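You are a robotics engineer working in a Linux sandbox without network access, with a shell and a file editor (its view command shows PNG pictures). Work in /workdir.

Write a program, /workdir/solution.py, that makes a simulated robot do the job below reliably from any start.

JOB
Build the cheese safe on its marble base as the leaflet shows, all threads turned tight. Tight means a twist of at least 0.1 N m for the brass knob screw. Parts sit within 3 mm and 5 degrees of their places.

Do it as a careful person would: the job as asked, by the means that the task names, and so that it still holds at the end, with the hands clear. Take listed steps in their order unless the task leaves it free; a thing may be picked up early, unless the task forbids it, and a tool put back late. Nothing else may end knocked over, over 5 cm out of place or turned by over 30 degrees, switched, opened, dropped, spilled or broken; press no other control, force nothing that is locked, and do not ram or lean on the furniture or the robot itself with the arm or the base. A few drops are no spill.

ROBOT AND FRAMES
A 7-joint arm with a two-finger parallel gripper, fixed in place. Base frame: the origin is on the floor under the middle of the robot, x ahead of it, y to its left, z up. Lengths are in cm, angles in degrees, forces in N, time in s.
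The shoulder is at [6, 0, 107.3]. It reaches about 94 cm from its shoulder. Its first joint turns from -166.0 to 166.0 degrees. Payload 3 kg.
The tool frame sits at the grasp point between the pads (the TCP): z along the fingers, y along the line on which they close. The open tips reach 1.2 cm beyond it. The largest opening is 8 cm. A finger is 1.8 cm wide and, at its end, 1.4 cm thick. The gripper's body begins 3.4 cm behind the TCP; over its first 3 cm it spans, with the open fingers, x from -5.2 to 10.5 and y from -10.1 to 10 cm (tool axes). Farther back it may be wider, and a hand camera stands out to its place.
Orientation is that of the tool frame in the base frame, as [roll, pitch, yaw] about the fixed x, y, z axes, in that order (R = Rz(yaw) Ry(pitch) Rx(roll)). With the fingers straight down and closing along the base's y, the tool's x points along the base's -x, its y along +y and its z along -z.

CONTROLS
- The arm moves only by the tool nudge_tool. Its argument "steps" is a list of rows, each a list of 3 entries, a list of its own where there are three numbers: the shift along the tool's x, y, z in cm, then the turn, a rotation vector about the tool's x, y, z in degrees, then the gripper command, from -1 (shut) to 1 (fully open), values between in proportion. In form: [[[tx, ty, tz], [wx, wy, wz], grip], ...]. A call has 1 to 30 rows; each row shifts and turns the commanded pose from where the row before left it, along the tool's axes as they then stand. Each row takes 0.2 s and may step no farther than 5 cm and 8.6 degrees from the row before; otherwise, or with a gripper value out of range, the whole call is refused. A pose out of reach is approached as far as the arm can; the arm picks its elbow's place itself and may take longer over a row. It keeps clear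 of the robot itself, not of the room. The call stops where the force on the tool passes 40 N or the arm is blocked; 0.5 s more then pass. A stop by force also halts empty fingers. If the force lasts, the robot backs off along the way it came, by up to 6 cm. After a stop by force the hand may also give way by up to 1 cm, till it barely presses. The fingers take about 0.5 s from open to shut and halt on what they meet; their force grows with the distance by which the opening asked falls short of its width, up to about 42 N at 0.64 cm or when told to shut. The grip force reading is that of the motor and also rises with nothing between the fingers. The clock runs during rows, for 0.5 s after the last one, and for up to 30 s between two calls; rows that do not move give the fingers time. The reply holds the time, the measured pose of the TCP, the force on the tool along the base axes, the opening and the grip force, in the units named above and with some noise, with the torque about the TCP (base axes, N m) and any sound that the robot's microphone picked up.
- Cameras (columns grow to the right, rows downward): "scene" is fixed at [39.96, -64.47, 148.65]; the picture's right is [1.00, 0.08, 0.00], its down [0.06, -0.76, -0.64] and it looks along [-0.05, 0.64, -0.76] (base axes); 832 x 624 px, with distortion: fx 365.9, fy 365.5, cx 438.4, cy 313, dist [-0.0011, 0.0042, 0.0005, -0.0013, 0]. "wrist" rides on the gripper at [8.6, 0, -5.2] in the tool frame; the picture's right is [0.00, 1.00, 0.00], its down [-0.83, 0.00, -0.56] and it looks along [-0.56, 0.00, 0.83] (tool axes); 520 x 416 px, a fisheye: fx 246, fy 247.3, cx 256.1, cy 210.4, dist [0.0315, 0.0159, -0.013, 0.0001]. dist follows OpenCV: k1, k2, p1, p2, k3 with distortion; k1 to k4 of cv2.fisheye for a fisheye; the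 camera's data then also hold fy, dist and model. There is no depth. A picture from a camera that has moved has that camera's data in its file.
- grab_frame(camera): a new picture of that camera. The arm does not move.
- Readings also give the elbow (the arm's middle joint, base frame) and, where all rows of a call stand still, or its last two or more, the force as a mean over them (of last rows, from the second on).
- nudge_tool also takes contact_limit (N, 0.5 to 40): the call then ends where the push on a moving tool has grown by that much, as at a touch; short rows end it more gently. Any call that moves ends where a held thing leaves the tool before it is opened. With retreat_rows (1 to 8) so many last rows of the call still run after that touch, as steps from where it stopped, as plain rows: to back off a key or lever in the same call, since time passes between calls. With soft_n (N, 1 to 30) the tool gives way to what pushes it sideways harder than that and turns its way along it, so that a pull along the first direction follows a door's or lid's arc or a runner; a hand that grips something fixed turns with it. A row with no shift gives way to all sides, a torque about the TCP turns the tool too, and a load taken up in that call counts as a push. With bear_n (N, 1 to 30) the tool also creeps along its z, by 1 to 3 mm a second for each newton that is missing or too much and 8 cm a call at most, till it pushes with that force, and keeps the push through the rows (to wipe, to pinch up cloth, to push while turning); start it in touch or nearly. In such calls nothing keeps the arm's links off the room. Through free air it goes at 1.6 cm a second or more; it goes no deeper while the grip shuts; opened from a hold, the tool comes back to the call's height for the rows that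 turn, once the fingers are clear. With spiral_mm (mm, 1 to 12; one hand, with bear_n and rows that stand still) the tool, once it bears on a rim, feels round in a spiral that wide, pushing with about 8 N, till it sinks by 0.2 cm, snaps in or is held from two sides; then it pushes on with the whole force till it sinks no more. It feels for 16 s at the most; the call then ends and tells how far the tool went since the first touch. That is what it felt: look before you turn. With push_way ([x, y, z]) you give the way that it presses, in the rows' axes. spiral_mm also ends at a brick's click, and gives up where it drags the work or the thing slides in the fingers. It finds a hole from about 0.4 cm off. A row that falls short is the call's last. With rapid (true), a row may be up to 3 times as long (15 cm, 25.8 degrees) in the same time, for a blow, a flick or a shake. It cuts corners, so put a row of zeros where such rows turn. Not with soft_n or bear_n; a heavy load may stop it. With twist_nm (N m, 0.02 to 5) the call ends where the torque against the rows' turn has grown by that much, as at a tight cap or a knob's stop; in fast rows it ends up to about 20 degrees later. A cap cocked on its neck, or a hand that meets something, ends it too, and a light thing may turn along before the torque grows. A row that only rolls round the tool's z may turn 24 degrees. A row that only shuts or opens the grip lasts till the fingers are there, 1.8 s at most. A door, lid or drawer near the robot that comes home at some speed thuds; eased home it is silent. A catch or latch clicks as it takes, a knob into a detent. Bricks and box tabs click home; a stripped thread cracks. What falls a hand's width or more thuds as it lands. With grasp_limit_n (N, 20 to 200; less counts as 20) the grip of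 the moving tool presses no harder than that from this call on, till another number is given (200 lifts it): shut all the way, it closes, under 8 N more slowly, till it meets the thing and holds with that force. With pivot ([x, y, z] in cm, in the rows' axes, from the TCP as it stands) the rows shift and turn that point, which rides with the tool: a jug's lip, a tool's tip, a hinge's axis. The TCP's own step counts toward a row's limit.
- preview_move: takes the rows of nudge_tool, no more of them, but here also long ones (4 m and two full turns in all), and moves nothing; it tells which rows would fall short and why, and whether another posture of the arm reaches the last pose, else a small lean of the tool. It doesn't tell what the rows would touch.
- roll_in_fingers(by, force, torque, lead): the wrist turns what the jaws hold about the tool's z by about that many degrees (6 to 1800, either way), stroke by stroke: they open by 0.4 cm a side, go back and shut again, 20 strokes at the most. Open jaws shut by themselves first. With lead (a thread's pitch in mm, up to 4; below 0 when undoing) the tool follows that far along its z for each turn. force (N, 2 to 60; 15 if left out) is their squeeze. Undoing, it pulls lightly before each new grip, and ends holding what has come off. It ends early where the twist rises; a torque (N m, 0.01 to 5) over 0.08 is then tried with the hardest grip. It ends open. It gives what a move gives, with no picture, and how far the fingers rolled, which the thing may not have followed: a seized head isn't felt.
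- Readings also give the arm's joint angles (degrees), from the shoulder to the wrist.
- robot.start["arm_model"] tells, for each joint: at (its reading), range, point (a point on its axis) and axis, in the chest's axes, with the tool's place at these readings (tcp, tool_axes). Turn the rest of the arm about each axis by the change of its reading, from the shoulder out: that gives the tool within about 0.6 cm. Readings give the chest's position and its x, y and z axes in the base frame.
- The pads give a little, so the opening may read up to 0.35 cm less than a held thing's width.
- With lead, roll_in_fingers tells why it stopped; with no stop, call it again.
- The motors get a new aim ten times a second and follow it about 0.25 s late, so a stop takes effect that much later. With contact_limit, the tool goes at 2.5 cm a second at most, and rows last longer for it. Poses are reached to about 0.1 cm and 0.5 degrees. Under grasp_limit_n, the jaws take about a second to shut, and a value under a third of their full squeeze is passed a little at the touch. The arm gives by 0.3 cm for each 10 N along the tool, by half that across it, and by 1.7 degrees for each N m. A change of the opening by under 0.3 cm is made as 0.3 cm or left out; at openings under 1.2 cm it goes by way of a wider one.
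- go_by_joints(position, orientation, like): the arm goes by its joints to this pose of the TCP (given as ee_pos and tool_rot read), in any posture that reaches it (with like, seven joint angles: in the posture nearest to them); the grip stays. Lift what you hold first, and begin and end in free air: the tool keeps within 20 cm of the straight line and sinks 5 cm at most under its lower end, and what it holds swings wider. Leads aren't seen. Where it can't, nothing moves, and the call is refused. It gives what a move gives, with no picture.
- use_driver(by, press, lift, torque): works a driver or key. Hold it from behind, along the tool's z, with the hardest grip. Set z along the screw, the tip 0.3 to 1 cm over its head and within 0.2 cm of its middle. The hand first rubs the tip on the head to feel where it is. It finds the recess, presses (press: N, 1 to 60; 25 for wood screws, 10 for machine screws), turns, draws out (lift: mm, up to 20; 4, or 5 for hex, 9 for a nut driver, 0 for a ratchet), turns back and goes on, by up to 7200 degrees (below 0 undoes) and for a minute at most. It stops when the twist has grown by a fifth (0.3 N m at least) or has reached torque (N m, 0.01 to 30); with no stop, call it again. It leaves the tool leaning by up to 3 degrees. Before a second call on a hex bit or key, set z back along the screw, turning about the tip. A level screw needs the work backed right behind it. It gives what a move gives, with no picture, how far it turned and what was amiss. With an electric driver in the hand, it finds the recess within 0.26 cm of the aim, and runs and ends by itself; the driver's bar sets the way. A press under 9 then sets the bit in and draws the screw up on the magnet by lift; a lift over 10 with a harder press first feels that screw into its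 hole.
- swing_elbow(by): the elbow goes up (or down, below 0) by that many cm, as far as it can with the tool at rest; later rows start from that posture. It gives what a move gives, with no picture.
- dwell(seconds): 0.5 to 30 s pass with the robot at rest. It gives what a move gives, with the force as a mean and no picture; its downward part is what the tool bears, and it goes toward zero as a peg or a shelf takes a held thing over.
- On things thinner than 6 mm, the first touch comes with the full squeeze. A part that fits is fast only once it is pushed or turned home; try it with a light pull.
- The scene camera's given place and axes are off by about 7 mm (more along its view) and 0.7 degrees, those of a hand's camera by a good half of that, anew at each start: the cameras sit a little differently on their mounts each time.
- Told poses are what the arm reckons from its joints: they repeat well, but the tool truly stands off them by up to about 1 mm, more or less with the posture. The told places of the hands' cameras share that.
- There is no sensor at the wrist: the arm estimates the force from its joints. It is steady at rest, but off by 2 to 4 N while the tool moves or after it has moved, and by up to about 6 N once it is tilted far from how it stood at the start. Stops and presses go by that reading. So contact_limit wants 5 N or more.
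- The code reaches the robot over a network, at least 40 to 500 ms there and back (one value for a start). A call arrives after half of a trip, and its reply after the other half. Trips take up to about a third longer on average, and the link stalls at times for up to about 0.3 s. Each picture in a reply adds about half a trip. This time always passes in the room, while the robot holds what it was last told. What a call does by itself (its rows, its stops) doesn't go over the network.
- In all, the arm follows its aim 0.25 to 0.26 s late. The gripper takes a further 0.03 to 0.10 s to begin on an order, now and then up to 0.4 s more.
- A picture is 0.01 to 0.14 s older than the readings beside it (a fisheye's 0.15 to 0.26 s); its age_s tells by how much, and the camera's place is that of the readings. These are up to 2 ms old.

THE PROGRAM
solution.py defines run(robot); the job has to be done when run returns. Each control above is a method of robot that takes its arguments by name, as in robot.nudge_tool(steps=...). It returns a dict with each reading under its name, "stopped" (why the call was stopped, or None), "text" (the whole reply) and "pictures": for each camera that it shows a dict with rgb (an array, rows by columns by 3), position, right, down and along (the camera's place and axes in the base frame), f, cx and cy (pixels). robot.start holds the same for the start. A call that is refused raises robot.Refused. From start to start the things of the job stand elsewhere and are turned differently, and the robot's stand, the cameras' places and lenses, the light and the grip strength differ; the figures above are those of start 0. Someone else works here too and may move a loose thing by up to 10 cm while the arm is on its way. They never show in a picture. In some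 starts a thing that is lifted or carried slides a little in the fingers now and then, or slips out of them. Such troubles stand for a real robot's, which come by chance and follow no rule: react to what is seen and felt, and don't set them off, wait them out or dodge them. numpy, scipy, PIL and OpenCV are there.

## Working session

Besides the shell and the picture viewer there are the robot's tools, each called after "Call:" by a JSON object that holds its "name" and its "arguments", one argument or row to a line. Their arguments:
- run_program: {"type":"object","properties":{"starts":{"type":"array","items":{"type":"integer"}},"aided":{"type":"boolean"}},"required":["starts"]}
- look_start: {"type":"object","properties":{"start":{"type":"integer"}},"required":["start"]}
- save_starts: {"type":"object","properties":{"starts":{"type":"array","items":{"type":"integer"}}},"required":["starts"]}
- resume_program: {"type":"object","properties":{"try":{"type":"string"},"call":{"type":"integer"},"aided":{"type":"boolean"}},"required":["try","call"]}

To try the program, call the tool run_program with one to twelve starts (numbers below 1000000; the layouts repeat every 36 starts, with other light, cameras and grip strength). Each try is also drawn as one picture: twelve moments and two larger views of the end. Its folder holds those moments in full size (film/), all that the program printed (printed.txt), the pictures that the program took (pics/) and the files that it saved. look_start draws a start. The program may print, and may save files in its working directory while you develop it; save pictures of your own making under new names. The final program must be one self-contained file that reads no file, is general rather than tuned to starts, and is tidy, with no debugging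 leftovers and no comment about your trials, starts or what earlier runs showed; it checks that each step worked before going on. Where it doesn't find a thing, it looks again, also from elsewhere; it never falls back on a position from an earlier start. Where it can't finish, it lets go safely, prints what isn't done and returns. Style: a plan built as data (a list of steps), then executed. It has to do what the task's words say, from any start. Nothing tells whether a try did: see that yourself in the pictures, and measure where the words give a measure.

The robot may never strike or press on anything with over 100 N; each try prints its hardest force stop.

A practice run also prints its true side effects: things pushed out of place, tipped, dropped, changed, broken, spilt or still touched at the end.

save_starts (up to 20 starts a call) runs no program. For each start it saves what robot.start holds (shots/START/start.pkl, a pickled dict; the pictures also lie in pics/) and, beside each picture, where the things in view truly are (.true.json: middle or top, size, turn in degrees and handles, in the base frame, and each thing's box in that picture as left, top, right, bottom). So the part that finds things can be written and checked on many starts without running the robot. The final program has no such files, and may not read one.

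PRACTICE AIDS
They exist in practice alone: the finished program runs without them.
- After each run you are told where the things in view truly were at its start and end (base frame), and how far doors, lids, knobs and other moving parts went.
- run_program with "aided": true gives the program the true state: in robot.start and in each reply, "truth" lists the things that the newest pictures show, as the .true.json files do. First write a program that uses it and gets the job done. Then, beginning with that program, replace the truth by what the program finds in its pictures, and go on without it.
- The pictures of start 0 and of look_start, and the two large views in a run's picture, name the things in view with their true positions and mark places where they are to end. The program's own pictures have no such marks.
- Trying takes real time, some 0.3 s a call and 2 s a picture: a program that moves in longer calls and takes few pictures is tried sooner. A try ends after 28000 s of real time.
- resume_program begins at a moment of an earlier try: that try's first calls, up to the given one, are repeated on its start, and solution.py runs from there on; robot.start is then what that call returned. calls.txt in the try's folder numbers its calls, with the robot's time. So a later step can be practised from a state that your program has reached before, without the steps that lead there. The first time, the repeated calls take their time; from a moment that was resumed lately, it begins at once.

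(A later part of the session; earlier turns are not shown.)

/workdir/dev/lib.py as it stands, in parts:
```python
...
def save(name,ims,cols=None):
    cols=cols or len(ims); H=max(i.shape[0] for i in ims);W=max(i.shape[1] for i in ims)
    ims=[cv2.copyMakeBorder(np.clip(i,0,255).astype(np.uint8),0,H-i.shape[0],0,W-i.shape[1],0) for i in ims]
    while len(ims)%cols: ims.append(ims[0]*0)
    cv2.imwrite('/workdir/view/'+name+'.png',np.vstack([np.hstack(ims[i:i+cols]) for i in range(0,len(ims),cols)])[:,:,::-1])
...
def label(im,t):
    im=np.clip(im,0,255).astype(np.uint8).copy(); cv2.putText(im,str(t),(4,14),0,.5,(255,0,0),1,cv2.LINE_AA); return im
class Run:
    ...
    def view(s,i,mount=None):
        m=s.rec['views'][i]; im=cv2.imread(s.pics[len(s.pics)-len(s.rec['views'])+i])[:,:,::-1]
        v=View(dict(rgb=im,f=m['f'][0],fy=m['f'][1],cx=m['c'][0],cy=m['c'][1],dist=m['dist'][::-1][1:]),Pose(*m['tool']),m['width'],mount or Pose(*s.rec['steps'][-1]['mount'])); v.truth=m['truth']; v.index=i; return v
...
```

```bash
cd /workdir; sed -n 268,556p src/h_hands.py
```

```text
    def tip_gap(self, tools, opening, others):
        """How far the fingertips stay from the table and from the other things."""
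        corners = rectangle(2 * FINGER_HALF, opening) + rectangle(2 * FINGER_HALF, opening + 2.8)
        tips = np.vstack([tool([(x, y, TIP) for x, y in corners]) for tool in tools])
        return min(self.bench.table_gap(tips), -others.depths(tips).max())

    def ease(self, tools, opening, others, floor=-np.inf):
        """How comfortably the arm comes down through the poses: 1 with room to spare, below 0 where it can't.

        It looks no further once the result is below the floor.
        """
        bench = self.bench

        def measures():
            for tool in tools[::-1]:
                yield 4 * bench.table_gap(tool(finger_cloud(opening)))
                yield bench.table_gap(tool(BODY_CLOUD))
                yield min(spare_reach(tool) / 1.3, spare_bend(tool) / 3, spare_roll(tool) / 12)
                yield wrist_of(tool)[2] - LINK_RADIUS - 1 - bench.table_z
            yield 4 * self.tip_gap(tools, opening, others)
            for tool in tools[::-1] + [within_reach(tools[0].raised(7))]:
                yield clearance(tool, opening, others.cloud) / 1.5

        ease = 1.0
        for measure in measures():
            ease = min(ease, measure)
            if ease < floor:
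                break
        return ease

    def way_in(self, part, pose, grasp):
        """The fingers' opening and the poses by which they come to a grasp on a part that is at a pose."""
        tool, opening = pose @ grasp, HANDLING[part.kind].opening
        if part.kind == "screw" and not part.fallen:
            return opening, [tool.shifted(3 * part.carrier.pose.R @ -Y + 2 * Z), tool]
        if part.kind == "panel" and lies_flat(pose):
            return OPEN, scoop(pose, grasp)
        return opening, [tool.varied([0, 0, -4.5, 0, 0, 0]), tool]

    def best_seat(self, part, grasp, seats, others, floor=-np.inf):
        """The easiest of the seats to reach with a grasp, with its ease; None if all are below the floor."""
        best = floor, None
        for seat in seats:
            up = seat.place.R[2] @ grasp.R
            if -up[2] > STEEPEST - 0.1 and abs(up[1]) < 0.2:
                tools = [seat.pose(lift) @ grasp for lift in (seat.mouth + 0.5, seat.drop)]
                cost = 0.0002 * abs(wrist_roll(tools[0])) + 0.003 * seat.place.lean * (part.kind == "screw")
                ease = self.ease(tools, HANDLING[part.kind].opening, others, best[0] + cost) - cost
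                best = max(best, (ease, seat), key=by_first)
        return best

    def best_grasp(self, part, seats, least, doubt=0.0):
        """The best way to take a part to one of the seats: its ease, the part's pose and the grasp from that pose.

        The doubt is taken off the ease of getting to the part.
        """
        others = self.bench.surroundings(part)
        in_holder = part.kind == "screw" and not part.fallen
        beside = self.bench.surroundings(part, part.carrier) if in_holder else others
        ups = np.array([seat.place.R[2] for seat in seats])
        options = [(cost + 0.0002 * abs(wrist_roll(pose @ grasp)), pose, grasp) for pose in poses_of(part)
                   for cost, grasp in grasps_of(part, pose) if (-ups @ grasp.R[:, 2]).max() > STEEPEST]
        merit, best = -np.inf, (least, None, None)
        for cost, pose, grasp in sorted(options, key=by_first):
            floor = max(least, merit + cost)
            if floor > 0.98:
                break
            opening, way = self.way_in(part, pose, grasp)
            ease = self.ease(way, opening, beside, floor + doubt) - doubt
            if pose.lean >= 15 and part.kind not in ("shelf", "roof") and ease > floor:
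                ease = min(ease, clearance(grasp, opening, part.shape.cloud) / 0.6)
            if ease > floor:
                ease = min(ease, self.best_seat(part, grasp, seats, others, floor)[0])
            if ease > floor:
                merit, best = ease - cost, (ease, pose, grasp)
        return best

    def rests(self, part):
        """Where a part can be set down upright."""
        if part.kind == "panel":
            taken = [panel.place.p[:2] for panel in self.bench.load(part.home.carrier) if panel is not part]
            return [seat for slot in SLOTS if all(norm(slot - at) > 2 for at in taken)
                    for seat in part.home._replace(place=Pose((*slot, SEAT))).turned(180)]
        if part.kind == "screw":        # let go along one of the rack's slots, it comes to hang by its head
            heads = [self.bench.one("rack").pose @ Pose((x, y, RACK_HIGH + 0.5), turn(yaw * Z) @ turn(dip * Y))
                     for dip in (0, 35, 55, 75, 90) for yaw in (0, 180) for x in (0, -3.5, 3.5) for _, y in SLOTS]
            return [seat for head in heads for seat in Seat(None, head @ Pose(-1.45 * Z), 1.3, 0.5).turned(90)]
        if part.kind == "driver":
            return part.home.turned(30)
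        return [seat for spot in self.bench.free_spots(part) for seat in Seat(None, Pose(spot), 0.7).turned(30)]

    def beds(self, part):
        """Where a fallen part can be laid down, or left to topple, so that a slanting hand gets at its top."""
        others, rule, beds = self.bench.surroundings(part), HANDLING[part.kind], []
        for spot, yaw in product(self.bench.free_spots(part) if rule.pinches else (), range(0, 360, 30)):
            tools = [Pose(spot + 2.5 * Z + 0.4 * rule.pinches[0] * toward(yaw), pointing(yaw + flip, tilt))
                     for flip, tilt in ((180, 38), (0, -45))]
            if max(self.ease([tool], rule.opening, others, 0.6) for tool in tools) > 0.6:
                for lean in (90, TOPPLES[part.kind]) if part.kind in TOPPLES and part.pose.lean > 130 else (90,):
                    R = turn(yaw * Z) @ turn(lean * Y)
                    bed = Pose(spot - R @ part.shape.middle, R)
                    beds += Seat(None, bed.raised(spot[2] - bed(part.shape.cloud)[:, 2].min()), 0.7).turned(90)
        return beds

    def options(self, part, seats):
        """Where a part could be taken, the best first: the given seats, or places from which to take it anew."""
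        over = part.fallen and 15 < part.pose.lean < (165 if part.kind in SYMMETRIES else 181)
        if not (over and part.kind in ("post", "screw")):
            yield seats
        if part.fallen:
            yield self.rests(part)
        if over:
            yield self.beds(part)

    def plan(self, part, seats):
        """A grasp for the best of the options, which become the goals; None if there is none."""
        for least in (0.2, 0.0) if part.fallen else (-0.4,):
            for goals in filter(None, self.options(part, seats)):
                _, pose, grasp = self.best_grasp(part, goals, least)
                if grasp:
                    dbg("grasp", part.kind, "yaw", hand_yaw(grasp.R), "tilt", tilt_of(grasp), (_, tilt_of(pose @ grasp), pose.lean), grasp.p, "to", goals[0].carrier and goals[0].carrier.kind, goals[0].place.lean)
                    part.pose, self.goals = pose, goals
                    return grasp
        return None

    # Pushing a part to where it can be taken

    def best_push(self, part, seats):
        """The first of the pushes that take a part to where it can be grasped; None if there are none."""
        others, was = self.bench.surroundings(part), poses_of(part)[0]

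        def possible(push):
            way = [push.start.shifted(share * push.shift) for share in (0, 0.5, 1)]
            return self.ease(way, 0, others, 0.15) > 0.15

        try:
            ends, tried = Pusher(part, self.bench.scene(part)).search(was, possible), [was.p]
            for push, part.pose in islice(ends, 300):
                if part.kind != "panel" and any(norm(part.pose.p - p) < 1.2 + 0.3 * len(tried) for p in tried):
                    continue
                tried.append(part.pose.p)
                if any(self.best_grasp(part, goals, 0.1, 0.45)[2] for goals in filter(None, self.options(part, seats))):
                    dbg("push", part.kind, push.shift, "from", was(part.shape.middle), "toward", part.pose(part.shape.middle), push.start.p)
                    return push
        finally:
            part.pose = was
        return None

    def dislodge(self, part, seats):
        """Does one thing toward getting at a fallen part, and looks where it then lies."""
        if part.kind == "screw" and (tool := self.rough_pinch(part)):
            self.fish_out(part, tool)
        elif push := self.best_push(part, seats):
            self.shove(part, push)
        else:
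            self.give_room(part)
        self.arm.grip(OPEN)
        part.lost = not self.bench.examine(part)
        if part.lost:
            raise Trouble(f"the {part.kind} went astray")

    def shove(self, part, push):
        """Pushes a part once. A long push toward the table's edge stops short, for a look."""
        arm, bench = self.arm, self.bench
        wary = norm(push.shift) > 8 and bench.from_edge(push.end(part.shape.middle)) < 5
        shift = push.shift - 4 * wary * unit(push.shift)
        arm.grip(0)
        bench.fly(push.start)
        arm.creep(push.start)
        arm.feel(push.start.shifted(shift), 9, 0.5)
        part.pose = push.end.shifted((arm.pose.p - push.start.p - push.shift) * (1, 1, 0))
        arm.move(arm.aim.shifted(-0.6 * unit(shift)))
        arm.lift(5, 9)

    def give_room(self, part):
        """Slides the safe, or the screwdriver's block if that is nearer, away from a part."""
        base, block, driver = map(self.bench.one, ("base", "block", "driver"))

        def gap(thing):
            return thing.gaps_to(part).mean()

        def away(thing, needed, most, *hold):
            return 0.3 < gap(thing) < 14 and self.make_way(
                thing, lambda: (14 - gap(thing)) / 4 + max(0.0, lack_of_reach(needed())), most, *hold)

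        if not (gap(block) + 2 < gap(base) and driver.carrier is block and
                away(block, lambda: driver.pose(DRIVER_OUT), 9, *BY_BLOCK) or
                away(base, lambda: base.pose(OVER_SIDES), 12, *self.hold_on(base))):
            part.hemmed_in = True
            raise Trouble(f"the hand cannot get at the {part.kind}")

    def rough_pinch(self, part):
        """A pose at which the fingers get round the screw, at whatever angle to it; None if there is none."""
        others, middle, best = self.bench.surroundings(part), part.pose(part.shape.middle), (0.0, None)
        for tilt, yaw, pad in product((0, 15, -15, 30, -30, -45), ANY_YAW, PADS):
            tool = Pose(middle, pointing(yaw, tilt)) @ Pose(-pad)
            if self.tip_gap([tool], ROUGH_OPENING, others) > best[0] / 4:
                ease = self.ease([tool @ Pose(-4.5 * Z), tool], ROUGH_OPENING, others, best[0])
                best = max(best, (min(ease, 0.5) - 0.002 * abs(tilt) - 0.1 * abs(pad[0]), tool), key=by_first)
        dbg("rough", best[0], best[1] and tilt_of(best[1]))
        return best[1]

    def fish_out(self, part, tool):
        """Pinches a part at a pose of the tool, and lets it go where there is room."""
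        arm, before = self.arm, tool @ Pose(-4.5 * Z)
        arm.grip(ROUGH_OPENING)
        self.bench.fly(before)
        arm.creep(before)
        arm.move(before)
        self.pinch(part, tool)
        part.hand_to(arm)
        arm.creep(before)
        self.put_away(part)

    def put_away(self, part):
        """Lowers a part onto free table, however it is held, and lets go."""
        arm, spot = self.arm, next(self.bench.free_spots(part))
        lowest = min(part.pose(part.shape.cloud)[:, 2].min(), arm.pose(finger_cloud(0))[:, 2].min())
        tool = Pose(spot + (arm.pose.p[2] - lowest) * Z, turn((azimuth(spot) - azimuth(arm.aim.p)) * Z) @ arm.aim.R)
        self.bench.fly(tool)
        arm.feel(tool.raised(-0.5), 7, 0.3)
        arm.grip(max(ROUGH_OPENING, HANDLING[part.kind].opening))
        part.hand_to(None)
        part.fallen = True
        arm.lift(6, 9)

    # Taking a part

    def come_near(self, part, seats):
        """Brings the open hand close to a part, measuring it on the way, and returns the grasp."""
        arm, bench, unconfirmed_at = self.arm, self.bench, np.zeros(3)
        for _ in range(8):
            grasp, planned = self.plan(part, seats), part.pose
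            if not grasp:
                if part.fallen:
                    self.dislodge(part, seats)
                elif not self.take_stock():
                    self.give_room(part)
                continue
            opening = self.way_in(part, part.pose, grasp)[0]
            arm.grip(opening if part.kind == "screw" else min(OPEN, opening + 2))

            def before():
                return self.way_in(part, part.pose, grasp)[1][0]

            views = [self.see(part, before)]
            if planned.gap(part.pose)[0] < 1.0 and planned.gap(part.pose)[1] < 10:
                arm.creep(before())
                views.append(arm.picture())
                if bench.confirm(part.ground, views[-1], 0.2) or norm(part.pose.p - unconfirmed_at) < 0.4:
                    if part.ground.kind in LOOSE_HOLDERS:
                        bench.fit_lean(part, views)
                    if part.colours is None:
                        bench.learn_colours(part, views)
                    if planned.gap(part.pose)[1] < 4 or part.kind != "post":
                        return grasp
                unconfirmed_at = part.pose.p
        raise Trouble(f"the hand cannot get at the {part.kind} or at its place")

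    def pinch(self, part, tool):
        """Shuts the fingers at a pose. Where their tips come close over something, they feel for it first."""
        arm, others = self.arm, self.bench.surroundings(part)
        deeper = tool.raised(-0.4 if part.kind == "screw" else -0.2)
        if self.tip_gap([deeper], arm.opening, others) < 0:
            arm.creep(tool.raised(0.5))
            arm.move(tool if arm.feel(tool.raised(-0.75), pace=0.1) else arm.aim.raised(0.1))
        else:
            arm.creep(tool)
        arm.grip(0)

    def scoop_up(self, beside, *way):
        """Gets a finger under a flat panel, then lifts and shuts in one go, before the panel can slide away."""
        arm = self.arm
        arm.creep(beside.raised(0.6))
        over = 0.0 if arm.feel(beside, 7, 0.15) else arm.pose.p[2] - beside.p[2] + 0.08
        arm.move(beside.raised(over))
        arm.creep(way[0].raised(over), 12)
        arm.go(through([station_of(pose.raised(over)) for pose in way], 1.2), opening=0)

    def pick(self, part, seats):
        """Takes a part in such a way that it can go into one of the seats, or come nearer to that."""
        arm, rule, holder = self.arm, HANDLING[part.kind], part.carrier
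        if holder and not part.home:
            part.home = Seat(holder, part.place, HOLDER_HIGH[holder.kind] - part.place.p[2])
        grasp = self.come_near(part, seats)
        opening, (before, *way, tool) = self.way_in(part, part.pose, grasp)
        arm.grip(opening)
        arm.move(before)
```

```bash
cd /workdir; cat src/g_bench.py
```

```text
# ------------------------------------------------------------------------------------- bench

CRUISE = 24.7           # the empty hand's height over the table, clear of all but the leaflet
HEADROOM, SIDEROOM = 3.0, 2.5
FARTHEST_MOVE = 10      # by which someone else may move a thing
SURVEY = ([(48, a, 108, -8) for a in (55, 75, 95)] + [(68, a, 106, -15) for a in range(85, -16, -20)]
          + [(48, a, 108, -8) for a in (-25, -5, 15, 35)])      # distance, azimuth, height, tilt
CONTENTS = {"stand": [("post", (x, y, SEAT)) for x, y in PITS],
            "rack": [("panel", (x, y, SEAT)) for x, y in SLOTS],
            "block": [("screw", (0, -3, 3.2)), ("driver", (0, 3, 0.5))]}
LOOSE_HOLDERS = ("stand", "rack")       # what they hold may lean
LEANT_IN_HOLE = grid(rx=(5, 0.4), ry=(5, 0.4))
# How a part may lean in its holder: the height of the pivot, the spread of a fit, and the leans that are tried.
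LEANS = {"post": (0.7, (0.08, 0.08, 0.03, 0.7, 0.7, 1), grid(rx=(13, 0.5), ry=(13, 0.5))),
         "panel": (0, (0.1, 0.03, 0.02, 1, 0, 0.3), grid(rx=(6, 0.25))),
         "driver": (2, (0.1, 0.1, 0.07, 0.7, 0.7, 0), LEANT_IN_HOLE)}


class Thing:
    """Something on the table. One that is carried by another, or by the arm, is placed in that frame."""

    def __init__(self, kind, place=None, carrier=None):
        self.kind, self.shape, self.place, self.carrier = kind, SHAPES[kind], place, carrier
        self.lost = False       # its place is unknown
        self.fallen = False     # it may lie anyhow and on anything
        self.hemmed_in = False  # the hand could not get at it
        self.doubted = False    # it may have been moved unseen
        self.misses = 0         # how often in a row the fingers have missed it
        self.colours = None     # how common each colour is on it
        self.home = None        # its seat in the holder that it was taken from
        self.slid = np.zeros(3)     # how far the hand has slid it

    @property
    def pose(self):
        return self.carrier.pose @ self.place if self.carrier else self.place

    @pose.setter
    def pose(self, pose):
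        self.place = self.carrier.pose.inverse() @ pose if self.carrier else pose

    @property
    def ground(self):
        """What stands on the table for it: its holder, or itself."""
        return self.carrier if isinstance(self.carrier, Thing) else self

    def hand_to(self, carrier):
        pose, self.carrier = self.pose, carrier
        self.pose = pose

    def gaps_to(self, other):
        """How far the points of another thing are from this one's footprint."""
        cloud = self.pose.inverse()(other.pose(other.shape.cloud))[:, :2]
        return np.linalg.norm(np.maximum(np.abs(cloud) - self.shape.cloud[:, :2].max(0), 0), axis=1)


class Bench:
    """What is known of the table, and the ways to move over it and to look at it."""

    def __init__(self, arm):
        self.arm, self.things = arm, []
        self.table_z = self.table_tint = self.table = None
        self.memory = {}        # for a part, views of where it could fall

    def all(self, kind):
        return [thing for thing in self.things if thing.kind == kind]

    def one(self, kind):
        return self.all(kind)[0]

    def load(self, carrier):
        return [thing for thing in self.things if thing.carrier is carrier]

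    def roofed(self, thing):
        return any(part.kind == "roof" for part in self.load(thing))

    def standing(self, *exempt):
        """The things whose places are known, but for what the hand holds."""
        return [thing for thing in self.things
                if thing not in exempt and thing.carrier is not self.arm and not thing.lost]

    def surroundings(self, *exempt):
        """All standing things as one shape."""
        shape = Shape()
        for thing in self.standing(*exempt):
            shape.include(thing.shape, thing.pose)
        return shape

    def items(self, *exempt):
        return [(thing.shape, thing.pose) for thing in self.standing(*exempt)]

    def scene(self, *exempt):
        """The table and what stands on it, as (shape, pose)."""
        return [(TABLE, self.table)] + self.items(*exempt)

    def from_edge(self, point):
        """How far inside the table's outline a point lies."""
        return (TABLE_HALF - np.abs(self.table.inverse()(point)[:2])).min()

    def table_gap(self, points):
        return -TABLE.depths(self.table.inverse()(points)).max()

    def free_spots(self, part):
        """Places on the table with room around them, the handiest first."""
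        spots = spots_in_reach(50, self.table_z)
        rooms = cKDTree(self.surroundings(part).cloud[:, :2]).query(spots[:, :2])[0]
        rooms -= 1.42 * np.abs(part.shape.cloud[:, :2]).max()
        merits = np.array([min(room + 2, 12, 1.5 * self.from_edge(spot)) - 0.04 * norm(spot - part.pose.p)
                           - 0.5 * max(0.0, norm(spot - SHOULDER) - 80) for spot, room in zip(spots, rooms)])
        merits[rooms < 1] = -99
        for _ in range(5):
            spot = spots[merits.argmax()]
            merits[np.linalg.norm(spots - spot, axis=1) < 7] -= 50
            yield spot

    # Moving

    def way_to(self, goal, level):
        """Stations that lead over everything to above the goal.

        A held part is carried low, to keep a fall short. The empty hand cruises. Level keeps the goal's height.
        """
        arm, shares = self.arm, np.linspace(0, 1, 40)[:, None]
        doubt = FARTHEST_MOVE * any(thing.doubted for thing in self.standing())
        relief = Relief(self.items(), self.table_z).widened(SIDEROOM + doubt)
        start, end = arm.stations_to(goal)
        line = start + shares * (end - start)
        least = np.maximum(line[:, 2], self.table_z + CRUISE)
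        if self.load(arm) or level:
            least = np.r_[np.full(len(line) - 1, level * end[2]), end[2]]
        body = np.vstack([hand_cloud(arm.width)] + [held.place(held.shape.cloud) @ turn(slip * Y)
                                                    for held in self.load(arm) for slip in (-10, 0, 10)])
        bodies = np.array([body @ pose_at(station).R.T for station in line])
        across = unit(np.cross(Z, end[:3] - start[:3]))

        def bent(first, second):
            way = line.copy()
            way[:, :3] += 3 * shares * (1 - shares) * ((1 - shares) * first + shares * second) * across
            needed = way[:, 2] + HEADROOM - relief.gap(bodies + way[:, None, :3])
            way[:, 2] = ndimage.grey_closing(np.maximum(needed, least), 5)
            return way

        def risk(way):
            falls = way[:, 2] + bodies[..., 2].min(1) - self.table_z
            exposure = 1 + 0.25 * falls + 2 * (relief.at(way) > self.table_z + 0.5) + [
                0.7 * max(0.0, 8 + 0.6 * fall - self.from_edge(p)) + max(0.0, norm(p - SHOULDER) - 82)
                for p, fall in zip(way[:, :3], falls)]
            return np.linalg.norm(np.diff(way[:, :3], axis=0, prepend=[start[:3]]), axis=1) @ exposure

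        bends = product(range(-24, 25, 12), repeat=2)
        way = min((bent(*bend) for bend in bends), key=risk) if self.load(arm) else bent(0, 0)
        tall = self.surroundings().cloud
        tall = tall[tall[:, 2] > self.table_z + 10]
        for station in way:
            station[2] += next((extra for extra in range(0, 12, 2) if clearance(
                within_reach(pose_at(station).raised(extra)), arm.width, tall) > 1.5), 12)
        stairs = np.repeat(way, 2, axis=0)
        stairs[1:-1, 2] = np.repeat(np.maximum(way[1:, 2], way[:-1, 2]), 2)
        return [start, *stairs]

    def fly(self, goal, level=False):
        """Goes over everything to above the goal, as near as the arm reaches at that height."""
        arm, loaded = self.arm, bool(self.load(self.arm))
        spare = min(1.2, max(0.3, min(spare_reach(arm.aim), spare_reach(goal))))
        path = [within_reach(pose, spare) for pose in through(self.way_to(goal, level), 2 if loaded else 3.5)]
        arm.go(path)
        arm.raise_elbow()
        if arm.aim.gap(path[-1])[0] > 0.3 or arm.aim.gap(path[-1])[1] > 1:
            arm.move(path[-1])

    def look_from(self, tool, level=False):
        self.fly(tool, level)
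        return self.arm.picture()

    # Measuring

    def outline_of(self, thing):
        """The shape of a thing with all that sits in it."""
        shape = Shape().include(thing.shape, Pose())
        for part in self.load(thing):
            shape.include(part.shape, part.place)
        if thing.kind in LOOSE_HOLDERS:
            shape.rows = thing.shape.rows
        if self.roofed(thing):
            shape.rows = shape.rows[shape.rows[:, 2] > ROOF_SEAT + 1]
            shape.walls = [(z[z > KNOB_SEAT], radius[z > KNOB_SEAT], slope[z > KNOB_SEAT], *rest)
                           for z, radius, slope, *rest in shape.walls]
        return shape

    def blockers(self, thing, tool, near):
        """What may hide a thing near a point from the camera."""
        return [(other.shape, tool @ other.place if other.carrier is self.arm else other.pose)
                for other in self.things if thing not in (other, other.carrier) and not other.lost
                and (other.carrier is self.arm or norm(other.pose.p - near) < 35)]

    def fit(self, thing, views, spread, pose=None, **options):
        """Fits a thing, with all that sits in it, to the pictures."""
        shape, pose = self.outline_of(thing), pose or thing.pose
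        for view in views:
            view.blockers = self.blockers(thing, view.tool, pose.p)
        fit = fit_pose(views, shape, pose, spread, **options)
        dbg_fit(thing.kind, views, shape, pose, fit)
        return fit

    def confirm(self, thing, view, doubt=0.3):
        """Whether a thing that stands on the table is about where it was; its place is refined if so."""
        if thing.fallen:
            view.blockers = self.blockers(thing, view.tool, thing.pose.p)
            fit = fit_fallen([view], thing.kind, thing.pose, doubt=0.15)
            return fit.quality > 0.3 or fit.count < 20 or thing.kind == "screw"     # too small to tell
        spin, least = 0 if thing.kind in SPINLESS else 3 * doubt, 0.72 if thing.kind in LOOSE_HOLDERS else 0.58
        fit = self.fit(thing, [view], (doubt, doubt, 0.04, 0, 0, spin), moves=SLID_ON_TABLE,
                       enough=least + (0.16 if doubt > 0.25 else 0.02))
        if fit.quality < least or fit.count < 20:
            return False
        thing.pose = Pose.upright([*fit.pose.p[:2], self.table_z], fit.pose.yaw)
        return True

    def fit_lean(self, part, views, least=0.6):
        """Measures how a part leans in its holder; tells whether it was seen there."""
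        pivot, spread, leans = LEANS[part.kind]
        fit = self.fit(part, views, spread, frame=part.pose.raised(pivot), moves=leans)
        if fit.quality > least:
            part.pose = fit.pose
        return fit.quality > least

    def mend_grooves(self, post, views):
        """Corrects which way an upright post's grooves are thought to face; tells whether that was needed."""
        for view in views:
            view.blockers = self.blockers(post, view.tool, post.pose.p)
        if post.pose.lean > 90:
            post.pose = turned_about_middle(post.shape, post.pose, UPSIDE_DOWN)
        yaw = turn_by_grooves(views, post.pose)
        dbg("grooves", yaw)
        post.pose = post.pose @ Pose(R=turn(yaw * Z))
        return yaw != 0

    # Finding

    def survey(self, turned=0.0):
        """Pictures of the whole table, from high up."""
        arm, views = self.arm, []
        for distance, angle, height, tilt in SURVEY:
            angle += turned
            tool = Pose(around(distance, angle, height), pointing(angle, tilt))
            if self.table_z is None:
                start, end = arm.stations_to(tool)
                arm.go(through([start, np.r_[start[:2], end[2], start[3:]], end], 3.5))
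            else:
                self.fly(tool, level=True)
            views.append(arm.picture())
        return views

    def chart(self, views, centre=None, half=None):
        low, high = ((-20, -65), (105, 105)) if centre is None else (centre[:2] - half, centre[:2] + half)
        for view in views:
            view.camera = view.tool @ self.arm.mount
            view.blockers = [(held.shape, view.tool @ held.place) for held in self.load(self.arm)]
        return Chart(views, self.table_tint, self.table_z, low, high)

    def find_table(self, chart):
        """Fits the table's outline to the views from over it, in which its sides are hidden."""
        def fit(pose):
            views = [view for view in chart.views if (np.abs(pose.inverse()(view.camera.p)[:2]) < TABLE_HALF).all()]
            return fit_pose(views, TABLE, pose, (1, 1, 0, 0, 0, 1), reaches=(9, 7, 5, 4, 3, 2, 1.5))

        best = max(map(fit, chart.table_poses()), key=Fit.support)
        dbg("table", best.quality, best.pose.p, best.pose.yaw)
        if best.quality < 0.5:
            raise Trouble("the table's edges were not found")
        self.table = best.pose

    def find(self, thing, chart, yaws=None, rough=False):
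        """Looks for a thing in the chart and checks the likeliest places by their edges."""
        period, least, looks = LOOKS[thing.kind]
        if self.roofed(thing):
            looks = [(material, ROOF_SEAT + height, *rest) for material, height, *rest in LOOKS["roof"][2]]
        elif thing.kind == "base":
            looks = looks + [("green", POST_TOP, panel.place(np.linspace(-6, 6, 49)[:, None] * X)[:, :2], 0.2)
                             for panel in self.load(thing) if panel.kind == "panel"]
        distances = np.linalg.norm(chart.places - SHOULDER[:2], axis=-1)
        allowed = (distances > 28) & (distances < 108)
        if self.table:
            allowed &= chart.within(self.table(TABLE.cloud))
        if not thing.lost:
            allowed &= np.linalg.norm(chart.places - thing.pose.p[:2], axis=-1) < 2.2 * FARTHEST_MOVE
        for other in self.standing(thing) if thing.lost else ():
            if other.carrier is None:
                allowed &= ~chart.within(other.pose(other.shape.cloud))
        spread = (0.5, 0.5, 1.5 * rough, 3 * (thing.kind == "leaflet"), 0, 3 * (thing.kind not in SPINLESS))
        reaches = (10, 8, 6, 4, 3, 2) if rough or thing.kind == "leaflet" else (4, 3, 2, 1.5)
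        found = []
        for score, pose in chart.candidates(looks, yaws or range(0, period or 1, 6), allowed, 3):
            if score > least and not (found and found[0][0] > score + 1):
                views = sorted(chart.views, key=lambda v: norm(v.camera.p - pose.p) - 99 * v.shows(pose.p[None])[0])
                fit = self.fit(thing, views[:1 if rough else 4], spread, pose, reaches=reaches,
                               moves=SLID_ON_TABLE, enough=0.74)
                if fit.quality > 0.5 and fit.count > 100:
                    found.append((score + fit.quality, fit.pose))
        if found:
            thing.pose, thing.lost = max(found, key=by_first)[1], False
        dbg("find", thing.kind, [(round(float(f[0]), 2), f[1].p) for f in found])
        return bool(found)

    def discover(self, kind, chart, **options):
        """Adds a thing, with what it holds, if the chart shows it."""
        thing = Thing(kind, Pose())
        group = [thing] + [Thing(part, Pose(at), thing) for part, at in CONTENTS.get(kind, [])]
        thing.lost = True
        self.things += group
        if not self.find(thing, chart, range(-150, 30, 4) if kind == "leaflet" else None, **options):
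            del self.things[-len(group):]
        return not thing.lost

    def find_again(self, thing):
        """Looks for a thing that is no longer where it was: nearby first, then everywhere."""
        dbg("find again", thing.kind)
        if thing.fallen:
            return self.trace(thing)
        was, facing = thing.pose, azimuth(thing.pose.p)
        yaws = None if thing.kind in SPINLESS else list(was.yaw + np.arange(-45, 46, 5))
        views = [self.look_from(Pose(was.p + 32 * Z + 9 * toward(facing + side), pointing(facing + yaw, -8)), True)
                 for side, yaw in ((120, 0), (0, -20), (-120, 0))]
        if not (self.find(thing, self.chart(views, was.p, 28), yaws) or
                self.find(thing, self.chart(self.survey()), yaws)):
            raise Trouble(f"the {thing.kind} was not found again")
        for other in self.standing():
            other.doubted |= other.carrier is None and thing.gaps_to(other).min() < norm(thing.pose.p - was.p) + 1

    # Tracing a fallen part

    def learn_colours(self, part, views):
        """Notes a part's colours, to know it again. Of beech, only the lit faces differ from the table."""
        scene, bins = self.scene(part) + [(FALLEN_SHAPES[part.kind], part.pose)], []
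        for view in views:
            indices = render(view, scene, -0.08)[1]
            bins.append(colour_bins(view, indices == 0, part.kind)[indices == len(scene) - 1])
        bins = np.sort(np.concatenate(bins))
        if part.kind == "screw":        # it is so small that it blurs into what it lies on
            bins = np.concatenate([faded(bins, share) for share in (1, 1, 0.8, 0.6)])
        part.colours = palette(bins[int(0.7 * len(bins)):] if part.kind in BEECH else bins, 1.5)

    def guesses(self, part, views, low, high, count, hunch=None):
        """How a part may lie in a box, as (colour score, edge fit) for the three likeliest spots and for a hunch."""
        shape, scene, found = FALLEN_SHAPES[part.kind], self.scene(part), []
        clues = Clues(views, scene, part)
        for score, ways in sorted(map(clues.settle, clues.spots(low, high, count)), key=lambda entry: -entry[0]):
            middle = ways[-1][0](shape.middle)
            if len(found) < 4 and all(norm(middle - fit.pose(shape.middle)) > 1.0 for _, fit in found):
                near = sorted(views, key=lambda view: norm(view.camera.p - middle))[:5]
                for view in near:
                    view.blockers = scene[1:]
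                ways += [(hunch, False)] if hunch and not found else []
                fits = [clues.fit_lookalikes(near, *way) for way in ways]
                found.append((score, max(fits, key=clues.merit)))
                dbg("guess", part.kind, (score, found[-1][1].quality), found[-1][1].count, found[-1][1].pose(shape.middle), found[-1][1].pose.lean, tuple(fit.quality for fit in fits), tuple(round(fit.pose.lean) for fit in fits))
        dbg_guess(self, part, views, low, high, count, hunch)
        twins = [twin.pose(shape.middle) for twin in self.standing(part) if twin.kind == part.kind]
        return [(score, fit) for score, fit in found if all(norm(fit.pose(shape.middle) - p) > 0.5 for p in twins)]

    def views_round(self, point, low=False):
        facing = azimuth(point)
        return [self.look_from(Pose(point - 3 * toward(facing + yaw), pointing(facing + yaw)), low)
                for yaw in ((-65, 45, 155) if low else (195, 120, 45, -30, -105))]

    def examine(self, part, far_views=()):
        """Looks closely at a fallen part from all round, from over its full length; tells whether it is there."""
        shape = FALLEN_SHAPES[part.kind]
        middle, size = part.pose(shape.middle), np.ptp(shape.cloud, axis=0).max()
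        over = np.r_[middle[:2], part.pose(shape.cloud)[:, 2].min() + min(size, 13) + 4]
        views = self.views_round(over, low=True) + [view for view in far_views if not view.earlier]
        found = self.guesses(part, views, middle - size / 3 - 1, middle + size / 3 + 1, 2, part.pose)
        dbg_truth(part.kind)
        chance = chance_for(part.kind) + 0.07
        merits = [(score + fit.quality - 0.8 if part.kind == "screw" else fit.support(chance), fit)
                  for score, fit in found]
        merit, fit = max(merits, key=by_first, default=(0, None))
        if merit <= 0:
            return False
        part.pose = fit.pose
        if part.kind == "post" and abs(part.pose.R[2, 2]) > 0.96:
            self.mend_grooves(part, views)
        for post in self.load(self.one("stand")):
            if norm(post.pose.p - middle) < 14:
                self.fit_lean(post, views[:3])
        return True

    def memorise(self, part, points):
        """Takes pictures round some points, against which a tiny part will stand out if it falls there."""
        self.arm.grip(OPEN)
        self.memory[part] = [view for point in points for view in self.views_round(point)]
        for view in self.memory[part]:
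            view.image[render(view, [(part.shape, part.pose)], 0.4)[1] == 0] = np.nan

    def look_again(self, earlier):
        view = self.look_from(earlier.tool)
        view.earlier = earlier
        return view

    def trace(self, part):
        """Finds a part however it lies: near where it was last known to be, or else anywhere on the table."""
        self.arm.grip(OPEN)
        fell = np.r_[part.pose.p[:2], self.table_z + 0.3]
        part.carrier, part.place, part.lost, part.fallen = None, Pose(fell), True, True
        views = [self.look_again(view) for view in self.memory.get(part, [])] or self.views_round(fell)
        corners = self.table(TABLE.cloud)[:, :2]
        dbg("TRACE", part.kind, fell); dbg_truth(part.kind)

        def merit(score, fit):
            return score + (0 if part in self.memory else fit.quality - 0.005 * norm(fit.pose.p - fell))

        for wide in (False, True):
            low, high = (corners.min(0), corners.max(0)) if wide else (fell[:2] - 22, fell[:2] + 22)
            views += self.survey() if wide and part not in self.memory else []
            found = self.guesses(part, views, [*low, fell[2]], [*high, fell[2] + 19], 9)
            for score, fit in sorted(found, key=lambda entry: -merit(*entry)):
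                if norm(fit.pose.p - SHOULDER) < 100 and (score > 0.2 or part not in self.memory):
                    part.place, part.lost = fit.pose, False
                    if self.examine(part, sorted(views, key=lambda view: norm(view.camera.p - fit.pose.p))[:3]):
                        return
                    part.place, part.lost = Pose(fell), True
        raise Trouble(f"the {part.kind} was not found again")

    # Calibrating

    def calibrate(self):
        """Finds the camera's true mount and the hand's lean from views of the base, and the table's height by touch."""
        arm, base = self.arm, self.one("base")
        facing, start, views = azimuth(base.pose.p), base.pose, []
        for yaw, tilt, ahead in ((0, 20, -12), (-80, 0, 0), (0, -25, 6), (90, 0, 0), (170, 0, 0)):
            views.append(self.look_from(Pose(start.p + ahead * toward(facing + yaw), pointing(facing + yaw, tilt))))

        def placed(x, view):
            return start.varied([*x[6:9], 0, 0, x[9]]), skewed(view.tool, x[10:]) @ arm.told_mount.varied(x)

        def solve(x, doubt):
            sightings = [(view, base.shape, lambda x, view=view: placed(x, view)) for view in views]
            fit = fit_edges(sightings, [0.5] * 3 + [0.7] * 3 + [1, 1, doubt, 2, 0.2, 0.2], (4, 3, 2, 1.5, 1.5), x)
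            dbg("calibration", fit.x, fit.quality, start.p)
            return fit, placed(fit.x, views[0])[0]

        marks = np.array([(x, y, SLAB) for x, y in CORNERS] + [ROD_TOP * Z])
        wide = grid(x=(2.4, 0.3), y=(2.4, 0.3), z=(2, 0.5), rz=(2, 2))
        seen = [view.project(self.fit(base, [view], (1, 1, 1, 1, 1, 2), moves=wide).pose(marks)) for view in views]

        def misses(x):
            return np.concatenate([x] + [(view.project(placed(x, view)[0](marks), placed(x, view)[1]) - uv).ravel()
                                         for view, uv in zip(views, seen)])

        fit, pose = solve(least_squares(misses, np.zeros(12), loss="soft_l1").x, 1.5)
        if fit.quality < 0.75:
            return False
        arm.grip(0)
        on_rod = Pose(pose.p + (ROD_TOP + TIP) * Z, pointing(facing + 170))
        arm.creep(on_rod.raised(1.5))
        missed = arm.feel(on_rod.raised(-1.0), pace=0.1)
        touched = arm.pose.p[2] - ROD_TOP - TIP
        arm.move(arm.aim.raised(3))
        arm.grip(OPEN)
        if missed:
            return False
        start = pose.raised(touched - pose.p[2])
        fit, base.pose = solve(np.r_[fit.x[:6], np.zeros(4), fit.x[10:]], 0.03)
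        self.table_z, arm.mount, arm.skew = base.pose.p[2], arm.told_mount.varied(fit.x), fit.x[10:]
        arm.aim = skewed(arm.aim, arm.skew)
        return True
```

```bash
cd /workdir; cat src/f_arm.py; cat > /tmp/a.py <<'E'
exec(open('/workdir/dev/drops.py').read())
R=Run('066_start63')
save('t',[label(R.view(i).image,i) for i in (87,95,96,97,98,100)],3)
E
python3 /tmp/a.py; sed -n 340,349p runs/066_start63/calls.txt | cut -c1-700
```

```text
# --------------------------------------------------------------------------------------- arm

SHOULDER = np.array([6.0, 0.0, 107.3])
UPPER_ARM, FOREARM, HAND_LONG, WRIST_OFFSET, LINK_RADIUS = 32.65, 39.25, 20.7, 8.8, 5.8
DOWN = np.diag([-1.0, 1.0, -1.0])
OPEN, TIP, FINGER_HALF = 8.0, 1.2, 0.9
HAND_BOXES = np.array([[(-2.4, -10.4, -10), (2.4, 10.4, -3.4)],      # palm
                       [(0, -1.5, -10), (10.5, 1.5, -4.8)],          # camera
                       [(-5.3, -3.0, -10), (0, 3.0, -4.5)],          # its counterpart
                       [(-3.7, -10.2, -16), (3.7, 0, -10)]])         # the lug on the flange


class Trouble(Exception):
    """A step did not go as planned."""


def azimuth(p):
    return heading(p - SHOULDER)


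def around(distance, angle, z):
    """The point at that distance and azimuth from the shoulder, and at that height."""
    return SHOULDER * (1, 1, 0) + distance * toward(angle) + z * Z


def pointing(yaw, tilt=0.0):
    """Fingers down with the camera behind the given heading, then tipped toward that heading."""
    return turn(yaw * Z) @ DOWN @ turn(-tilt * Y)


def hand_yaw(R):
    return heading(-(swing(R[:, 2], -Z) @ R)[:, 0])


def tilt_of(tool):
    return angle_between(tool.R[:, 2], -Z)


def wrist_of(tool):
    """Where the wrist joint sits for a pose of the tool."""
    along = tool.R[:, 2]
    back = tool.p - HAND_LONG * along
    out = back - SHOULDER
    return back - WRIST_OFFSET * unit(out - along * (out @ along))


def elbow_of(wrist):
    """Where the elbow sits when it is at its highest."""
    span, out = min(norm(wrist - SHOULDER), UPPER_ARM + FOREARM), unit(wrist - SHOULDER)
    ahead = (span ** 2 + UPPER_ARM ** 2 - FOREARM ** 2) / (2 * span)
    return SHOULDER + ahead * out + np.sqrt(max(UPPER_ARM ** 2 - ahead ** 2, 0)) * unit(Z - out[2] * out)


def spare_reach(tool):
    return UPPER_ARM + FOREARM - norm(wrist_of(tool) - SHOULDER)


def lack_of_reach(points):
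    """By how much the farthest of the points is too far for a hand that points straight down."""
    return 0.4 - min(spare_reach(Pose(point, DOWN)) for point in points)


def spare_bend(tool):
    """How far the wrist is from bending over backward, as it does where the fingers point away from the robot."""
    outward, sideways, _ = turn(-azimuth(tool.p) * Z) @ tool.R[:, 2]
    return 60 * max(min(0.78, norm((tool.p - SHOULDER)[:2]) / 62) - outward, abs(sideways) - 0.75 * outward)


def wrist_roll(tool):
    """The hand's heading relative to the arm, unwrapped about the middle of the last joint's range."""
    return wrap(hand_yaw(tool.R) - azimuth(tool.p) - 45) + 45


def spare_roll(tool):
    return 164 - abs(wrist_roll(tool) - 45) - 0.6 * max(0.0, tilt_of(tool) - 15)


def within_reach(tool, spare=1.2):
    """The pose, drawn toward the robot as far as the arm's length asks."""
    for _ in range(3):
        tool = tool.shifted(-max(0.0, spare - spare_reach(tool)) * toward(azimuth(tool.p)))
    return tool


def finger_boxes(opening):
    inner = opening / 2
    return np.array([[(-half, a, low), (half, b, high)]
                     for half, thick, low, high in ((FINGER_HALF, 1.4, -TIP, TIP), (1.1, 2.7, -3.4, -TIP))
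                     for a, b in ((inner, inner + thick), (-inner - thick, -inner))])


def cloud_of(boxes):
    shape = Shape()
    for low, high in boxes:
        shape.block(low, high)
    return shape.cloud


BODY_CLOUD = cloud_of(HAND_BOXES)


@cache
def finger_cloud(opening):
    return cloud_of(finger_boxes(opening))


def hand_cloud(opening):
    return np.vstack([BODY_CLOUD, finger_cloud(opening)])


def clearance(tool, opening, cloud):
    """How far the hand and the forearm stay from the points. The fingers' gap counts fourfold."""
    cloud = cloud[np.abs(cloud[:, :2] - tool.p[:2]).max(1) < 35]
    if not len(cloud):
        return 20.0
    local = tool.inverse()(cloud)

    def gap(beyond):
        return (np.linalg.norm(np.maximum(beyond, 0), axis=1) + np.minimum(beyond.max(1), 0)).min(initial=20)

    close = local[np.abs(local).max(1) < 9]
    gaps = [gap(np.maximum(low - local, local - high)) for low, high in HAND_BOXES]
    gaps += [4 * gap(np.maximum(low - close, close - high)) for low, high in finger_boxes(opening)]
    gaps.append(gap(np.c_[np.hypot(local[:, 0], local[:, 1]) - 5.3, np.abs(local[:, 2] + 18.5) - 8.7]))

    wrist = wrist_of(tool)
    elbow = elbow_of(wrist)
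    fork = wrist + 7.5 * unit(np.cross(wrist - elbow, tool.R[:, 2]))
    for a, b in ((wrist, elbow), (fork, elbow), (wrist, fork)):
        share = np.clip((cloud - a) @ (b - a) / norm(b - a) ** 2, 0, 1)
        gaps.append(np.linalg.norm(cloud - a - share[:, None] * (b - a), axis=1).min() - LINK_RADIUS)
    return min(gaps)


def eased(length, pace, first, last):
    """Shares of a way, in steps that grow from first to pace and shrink again to last."""
    rising, falling = [], []
    while sum(rising) + sum(falling) < length or not falling:
        up, down = min(pace, first * 1.8 ** len(rising)), min(pace, last * 1.8 ** len(falling))
        if down <= up or not falling:
            falling.append(down)
        else:
            rising.append(up)
    steps = np.array(rising + falling[::-1])
    return np.cumsum(steps) / steps.sum()


def station_of(pose):
    """A pose of the tool as numbers that can be blended: its place, its heading and its tilt."""
    yaw = hand_yaw(pose.R)
    return np.r_[pose.p, yaw, turn_of(pointing(yaw).T @ pose.R)]


def pose_at(station):
    return Pose(station[:3], pointing(station[3]) @ turn(station[4:]))


def through(stations, pace):
    """Poses along the way through the stations, at most a pace apart, with a soft start and end."""
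    legs = np.diff(stations, axis=0)
    turns = np.abs(legs[:, 3]) + np.linalg.norm(legs[:, 4:], axis=1)
    marks = np.r_[0, np.cumsum(np.maximum(np.linalg.norm(legs[:, :3], axis=1), turns * pace / 7.5) + 1e-6)]
    stops = marks[-1] * eased(marks[-1], pace, min(0.7, pace), min(0.3, pace))
    return [pose_at(station) for station in np.array([np.interp(stops, marks, c) for c in np.transpose(stations)]).T]


def straight(start, end, pace):
    a, b = station_of(start), station_of(end)
    b[3] = a[3] + wrap(b[3] - a[3])
    return through([a, b], pace)


def skewed(tool, skew):
    """A pose of the tool with the small lean, about the arm's line and across it, that its joints do not tell."""
    return Pose(tool.p, turn(turn(azimuth(tool.p) * Z) @ np.r_[skew, 0]) @ tool.R)


class Arm:
    """The robot's controls in terms of poses."""

    def __init__(self, robot):
        self.robot, self.opening, self.last_view, self.skew = robot, OPEN, None, np.zeros(2)
        self.note(robot.start)
        self.told_mount = self.mount = self.pose.inverse() @ told_camera(robot.start["pictures"]["wrist"])

    def note(self, reply, aim=None, pressing=False):
        """Takes over a reply. The aim is the commanded pose, which the arm follows in small jumps."""
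        told = Pose(reply["ee_pos"], Rotation.from_euler("xyz", reply["tool_rot"], degrees=True).as_matrix())
        self.pose = skewed(told, self.skew)
        self.width, self.stopped = reply["width"], reply["stopped"]
        self.last_joint, self.elbow = reply["joint angles"][6], reply["elbow"]
        if aim is None or self.stopped:
            self.aim = self.pose
        elif pressing:
            self.aim = aim
        else:
            self.aim = Pose(self.pose.p + np.clip(aim.p - self.pose.p, -0.08, 0.08),
                            turn(np.clip(turn_of(aim.R @ self.pose.R.T), -0.33, 0.33)) @ self.pose.R)
        dbg_reply(reply)

    def follow(self, path, pressing=False, opening=None, **options):
        """Goes through the poses and then rests, with a new opening if one is given; tells whether it got there."""
        poses, grips = [self.aim, *path], [self.opening] * len(path)
        self.opening = self.opening if opening is None else float(np.clip(opening, 0, OPEN))
        poses, grips = poses + [poses[-1]] * 3, grips + [self.opening] * 3
        for i in range(0, len(grips), 30):
            batch = poses[i:i + 31]
            told = [skewed(pose, -self.skew) for pose in batch]
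            steps = [a.inverse() @ b for a, b in zip(told, told[1:])]
            rows = [[s.p.tolist(), turn_of(s.R).tolist(), 2 * grip / OPEN - 1] for s, grip in zip(steps, grips[i:])]
            self.note(self.robot.nudge_tool(steps=rows, **options), batch[-1], pressing)
            if "left the tool" in (self.stopped or ""):
                raise Trouble("it slipped out of the fingers")
            if self.stopped:
                return False
        return True

    def go(self, path, **options):
        """A move that expects to meet nothing."""
        if not self.follow(path, **options):
            raise Trouble(f"the arm was stopped ({self.stopped})")

    def move(self, goal, pace=2.0):
        self.go(straight(self.aim, goal, pace))

    def creep(self, goal, limit=9.0):
        """A slow move among things that expects to meet nothing."""
        spare = min(1.2, spare_reach(self.aim), spare_reach(goal))
        self.go([within_reach(pose, spare) for pose in straight(self.aim, goal, 1.5)], contact_limit=limit)

    def feel(self, goal, limit=6.0, pace=0.2):
        """A slow straight move that ends at a touch; tells whether it got to the goal."""
        return self.follow(straight(self.aim, goal, pace), pressing=True, contact_limit=limit)

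    def feel_round(self, force):
        """Bears down on what the tool touches, and feels in a spiral for where it sinks in."""
        self.follow([], bear_n=force, spiral_mm=5, push_way=(-self.pose.R[2]).tolist())

    def stations_to(self, goal):
        """The present station and the goal's, turned the way round that the last joint can go."""
        a, b = station_of(self.aim), station_of(goal)
        rolled = wrap(wrist_roll(self.aim) + self.last_joint) - self.last_joint
        b[3] = a[3] + wrist_roll(goal) + azimuth(goal.p) - rolled - azimuth(self.aim.p)
        return a, b

    def raise_elbow(self):
        """Brings the elbow back up if it has swivelled aside."""
        sag = elbow_of(wrist_of(self.pose))[2] - self.elbow[2]
        if sag > 4 and tilt_of(self.pose) < 30:
            dbg("elbow", sag)
            self.note(self.robot.swing_elbow(by=sag), self.aim)

    def lift(self, by, limit=15.0):
        self.creep(within_reach(self.aim.raised(by), 0.3), limit)

    def grip(self, opening):
        self.follow([], True, opening)

    def picture(self):
        picture = self.robot.grab_frame(camera="wrist")["pictures"]["wrist"]
        self.pose = skewed(Pose(self.pose.p, told_camera(picture).R @ self.told_mount.R.T), self.skew)
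        self.last_view = View(picture, self.pose, self.width, self.mount)
        return self.last_view
340 774.6 s grab_frame
341 783.5 s nudge_tool
342 783.5 s grab_frame
343 785.4 s nudge_tool
344 786.8 s nudge_tool
345 789.9 s nudge_tool
346 791.3 s nudge_tool
347 797.2 s nudge_tool
348 797.3 s grab_frame
349 802.2 s nudge_tool
```

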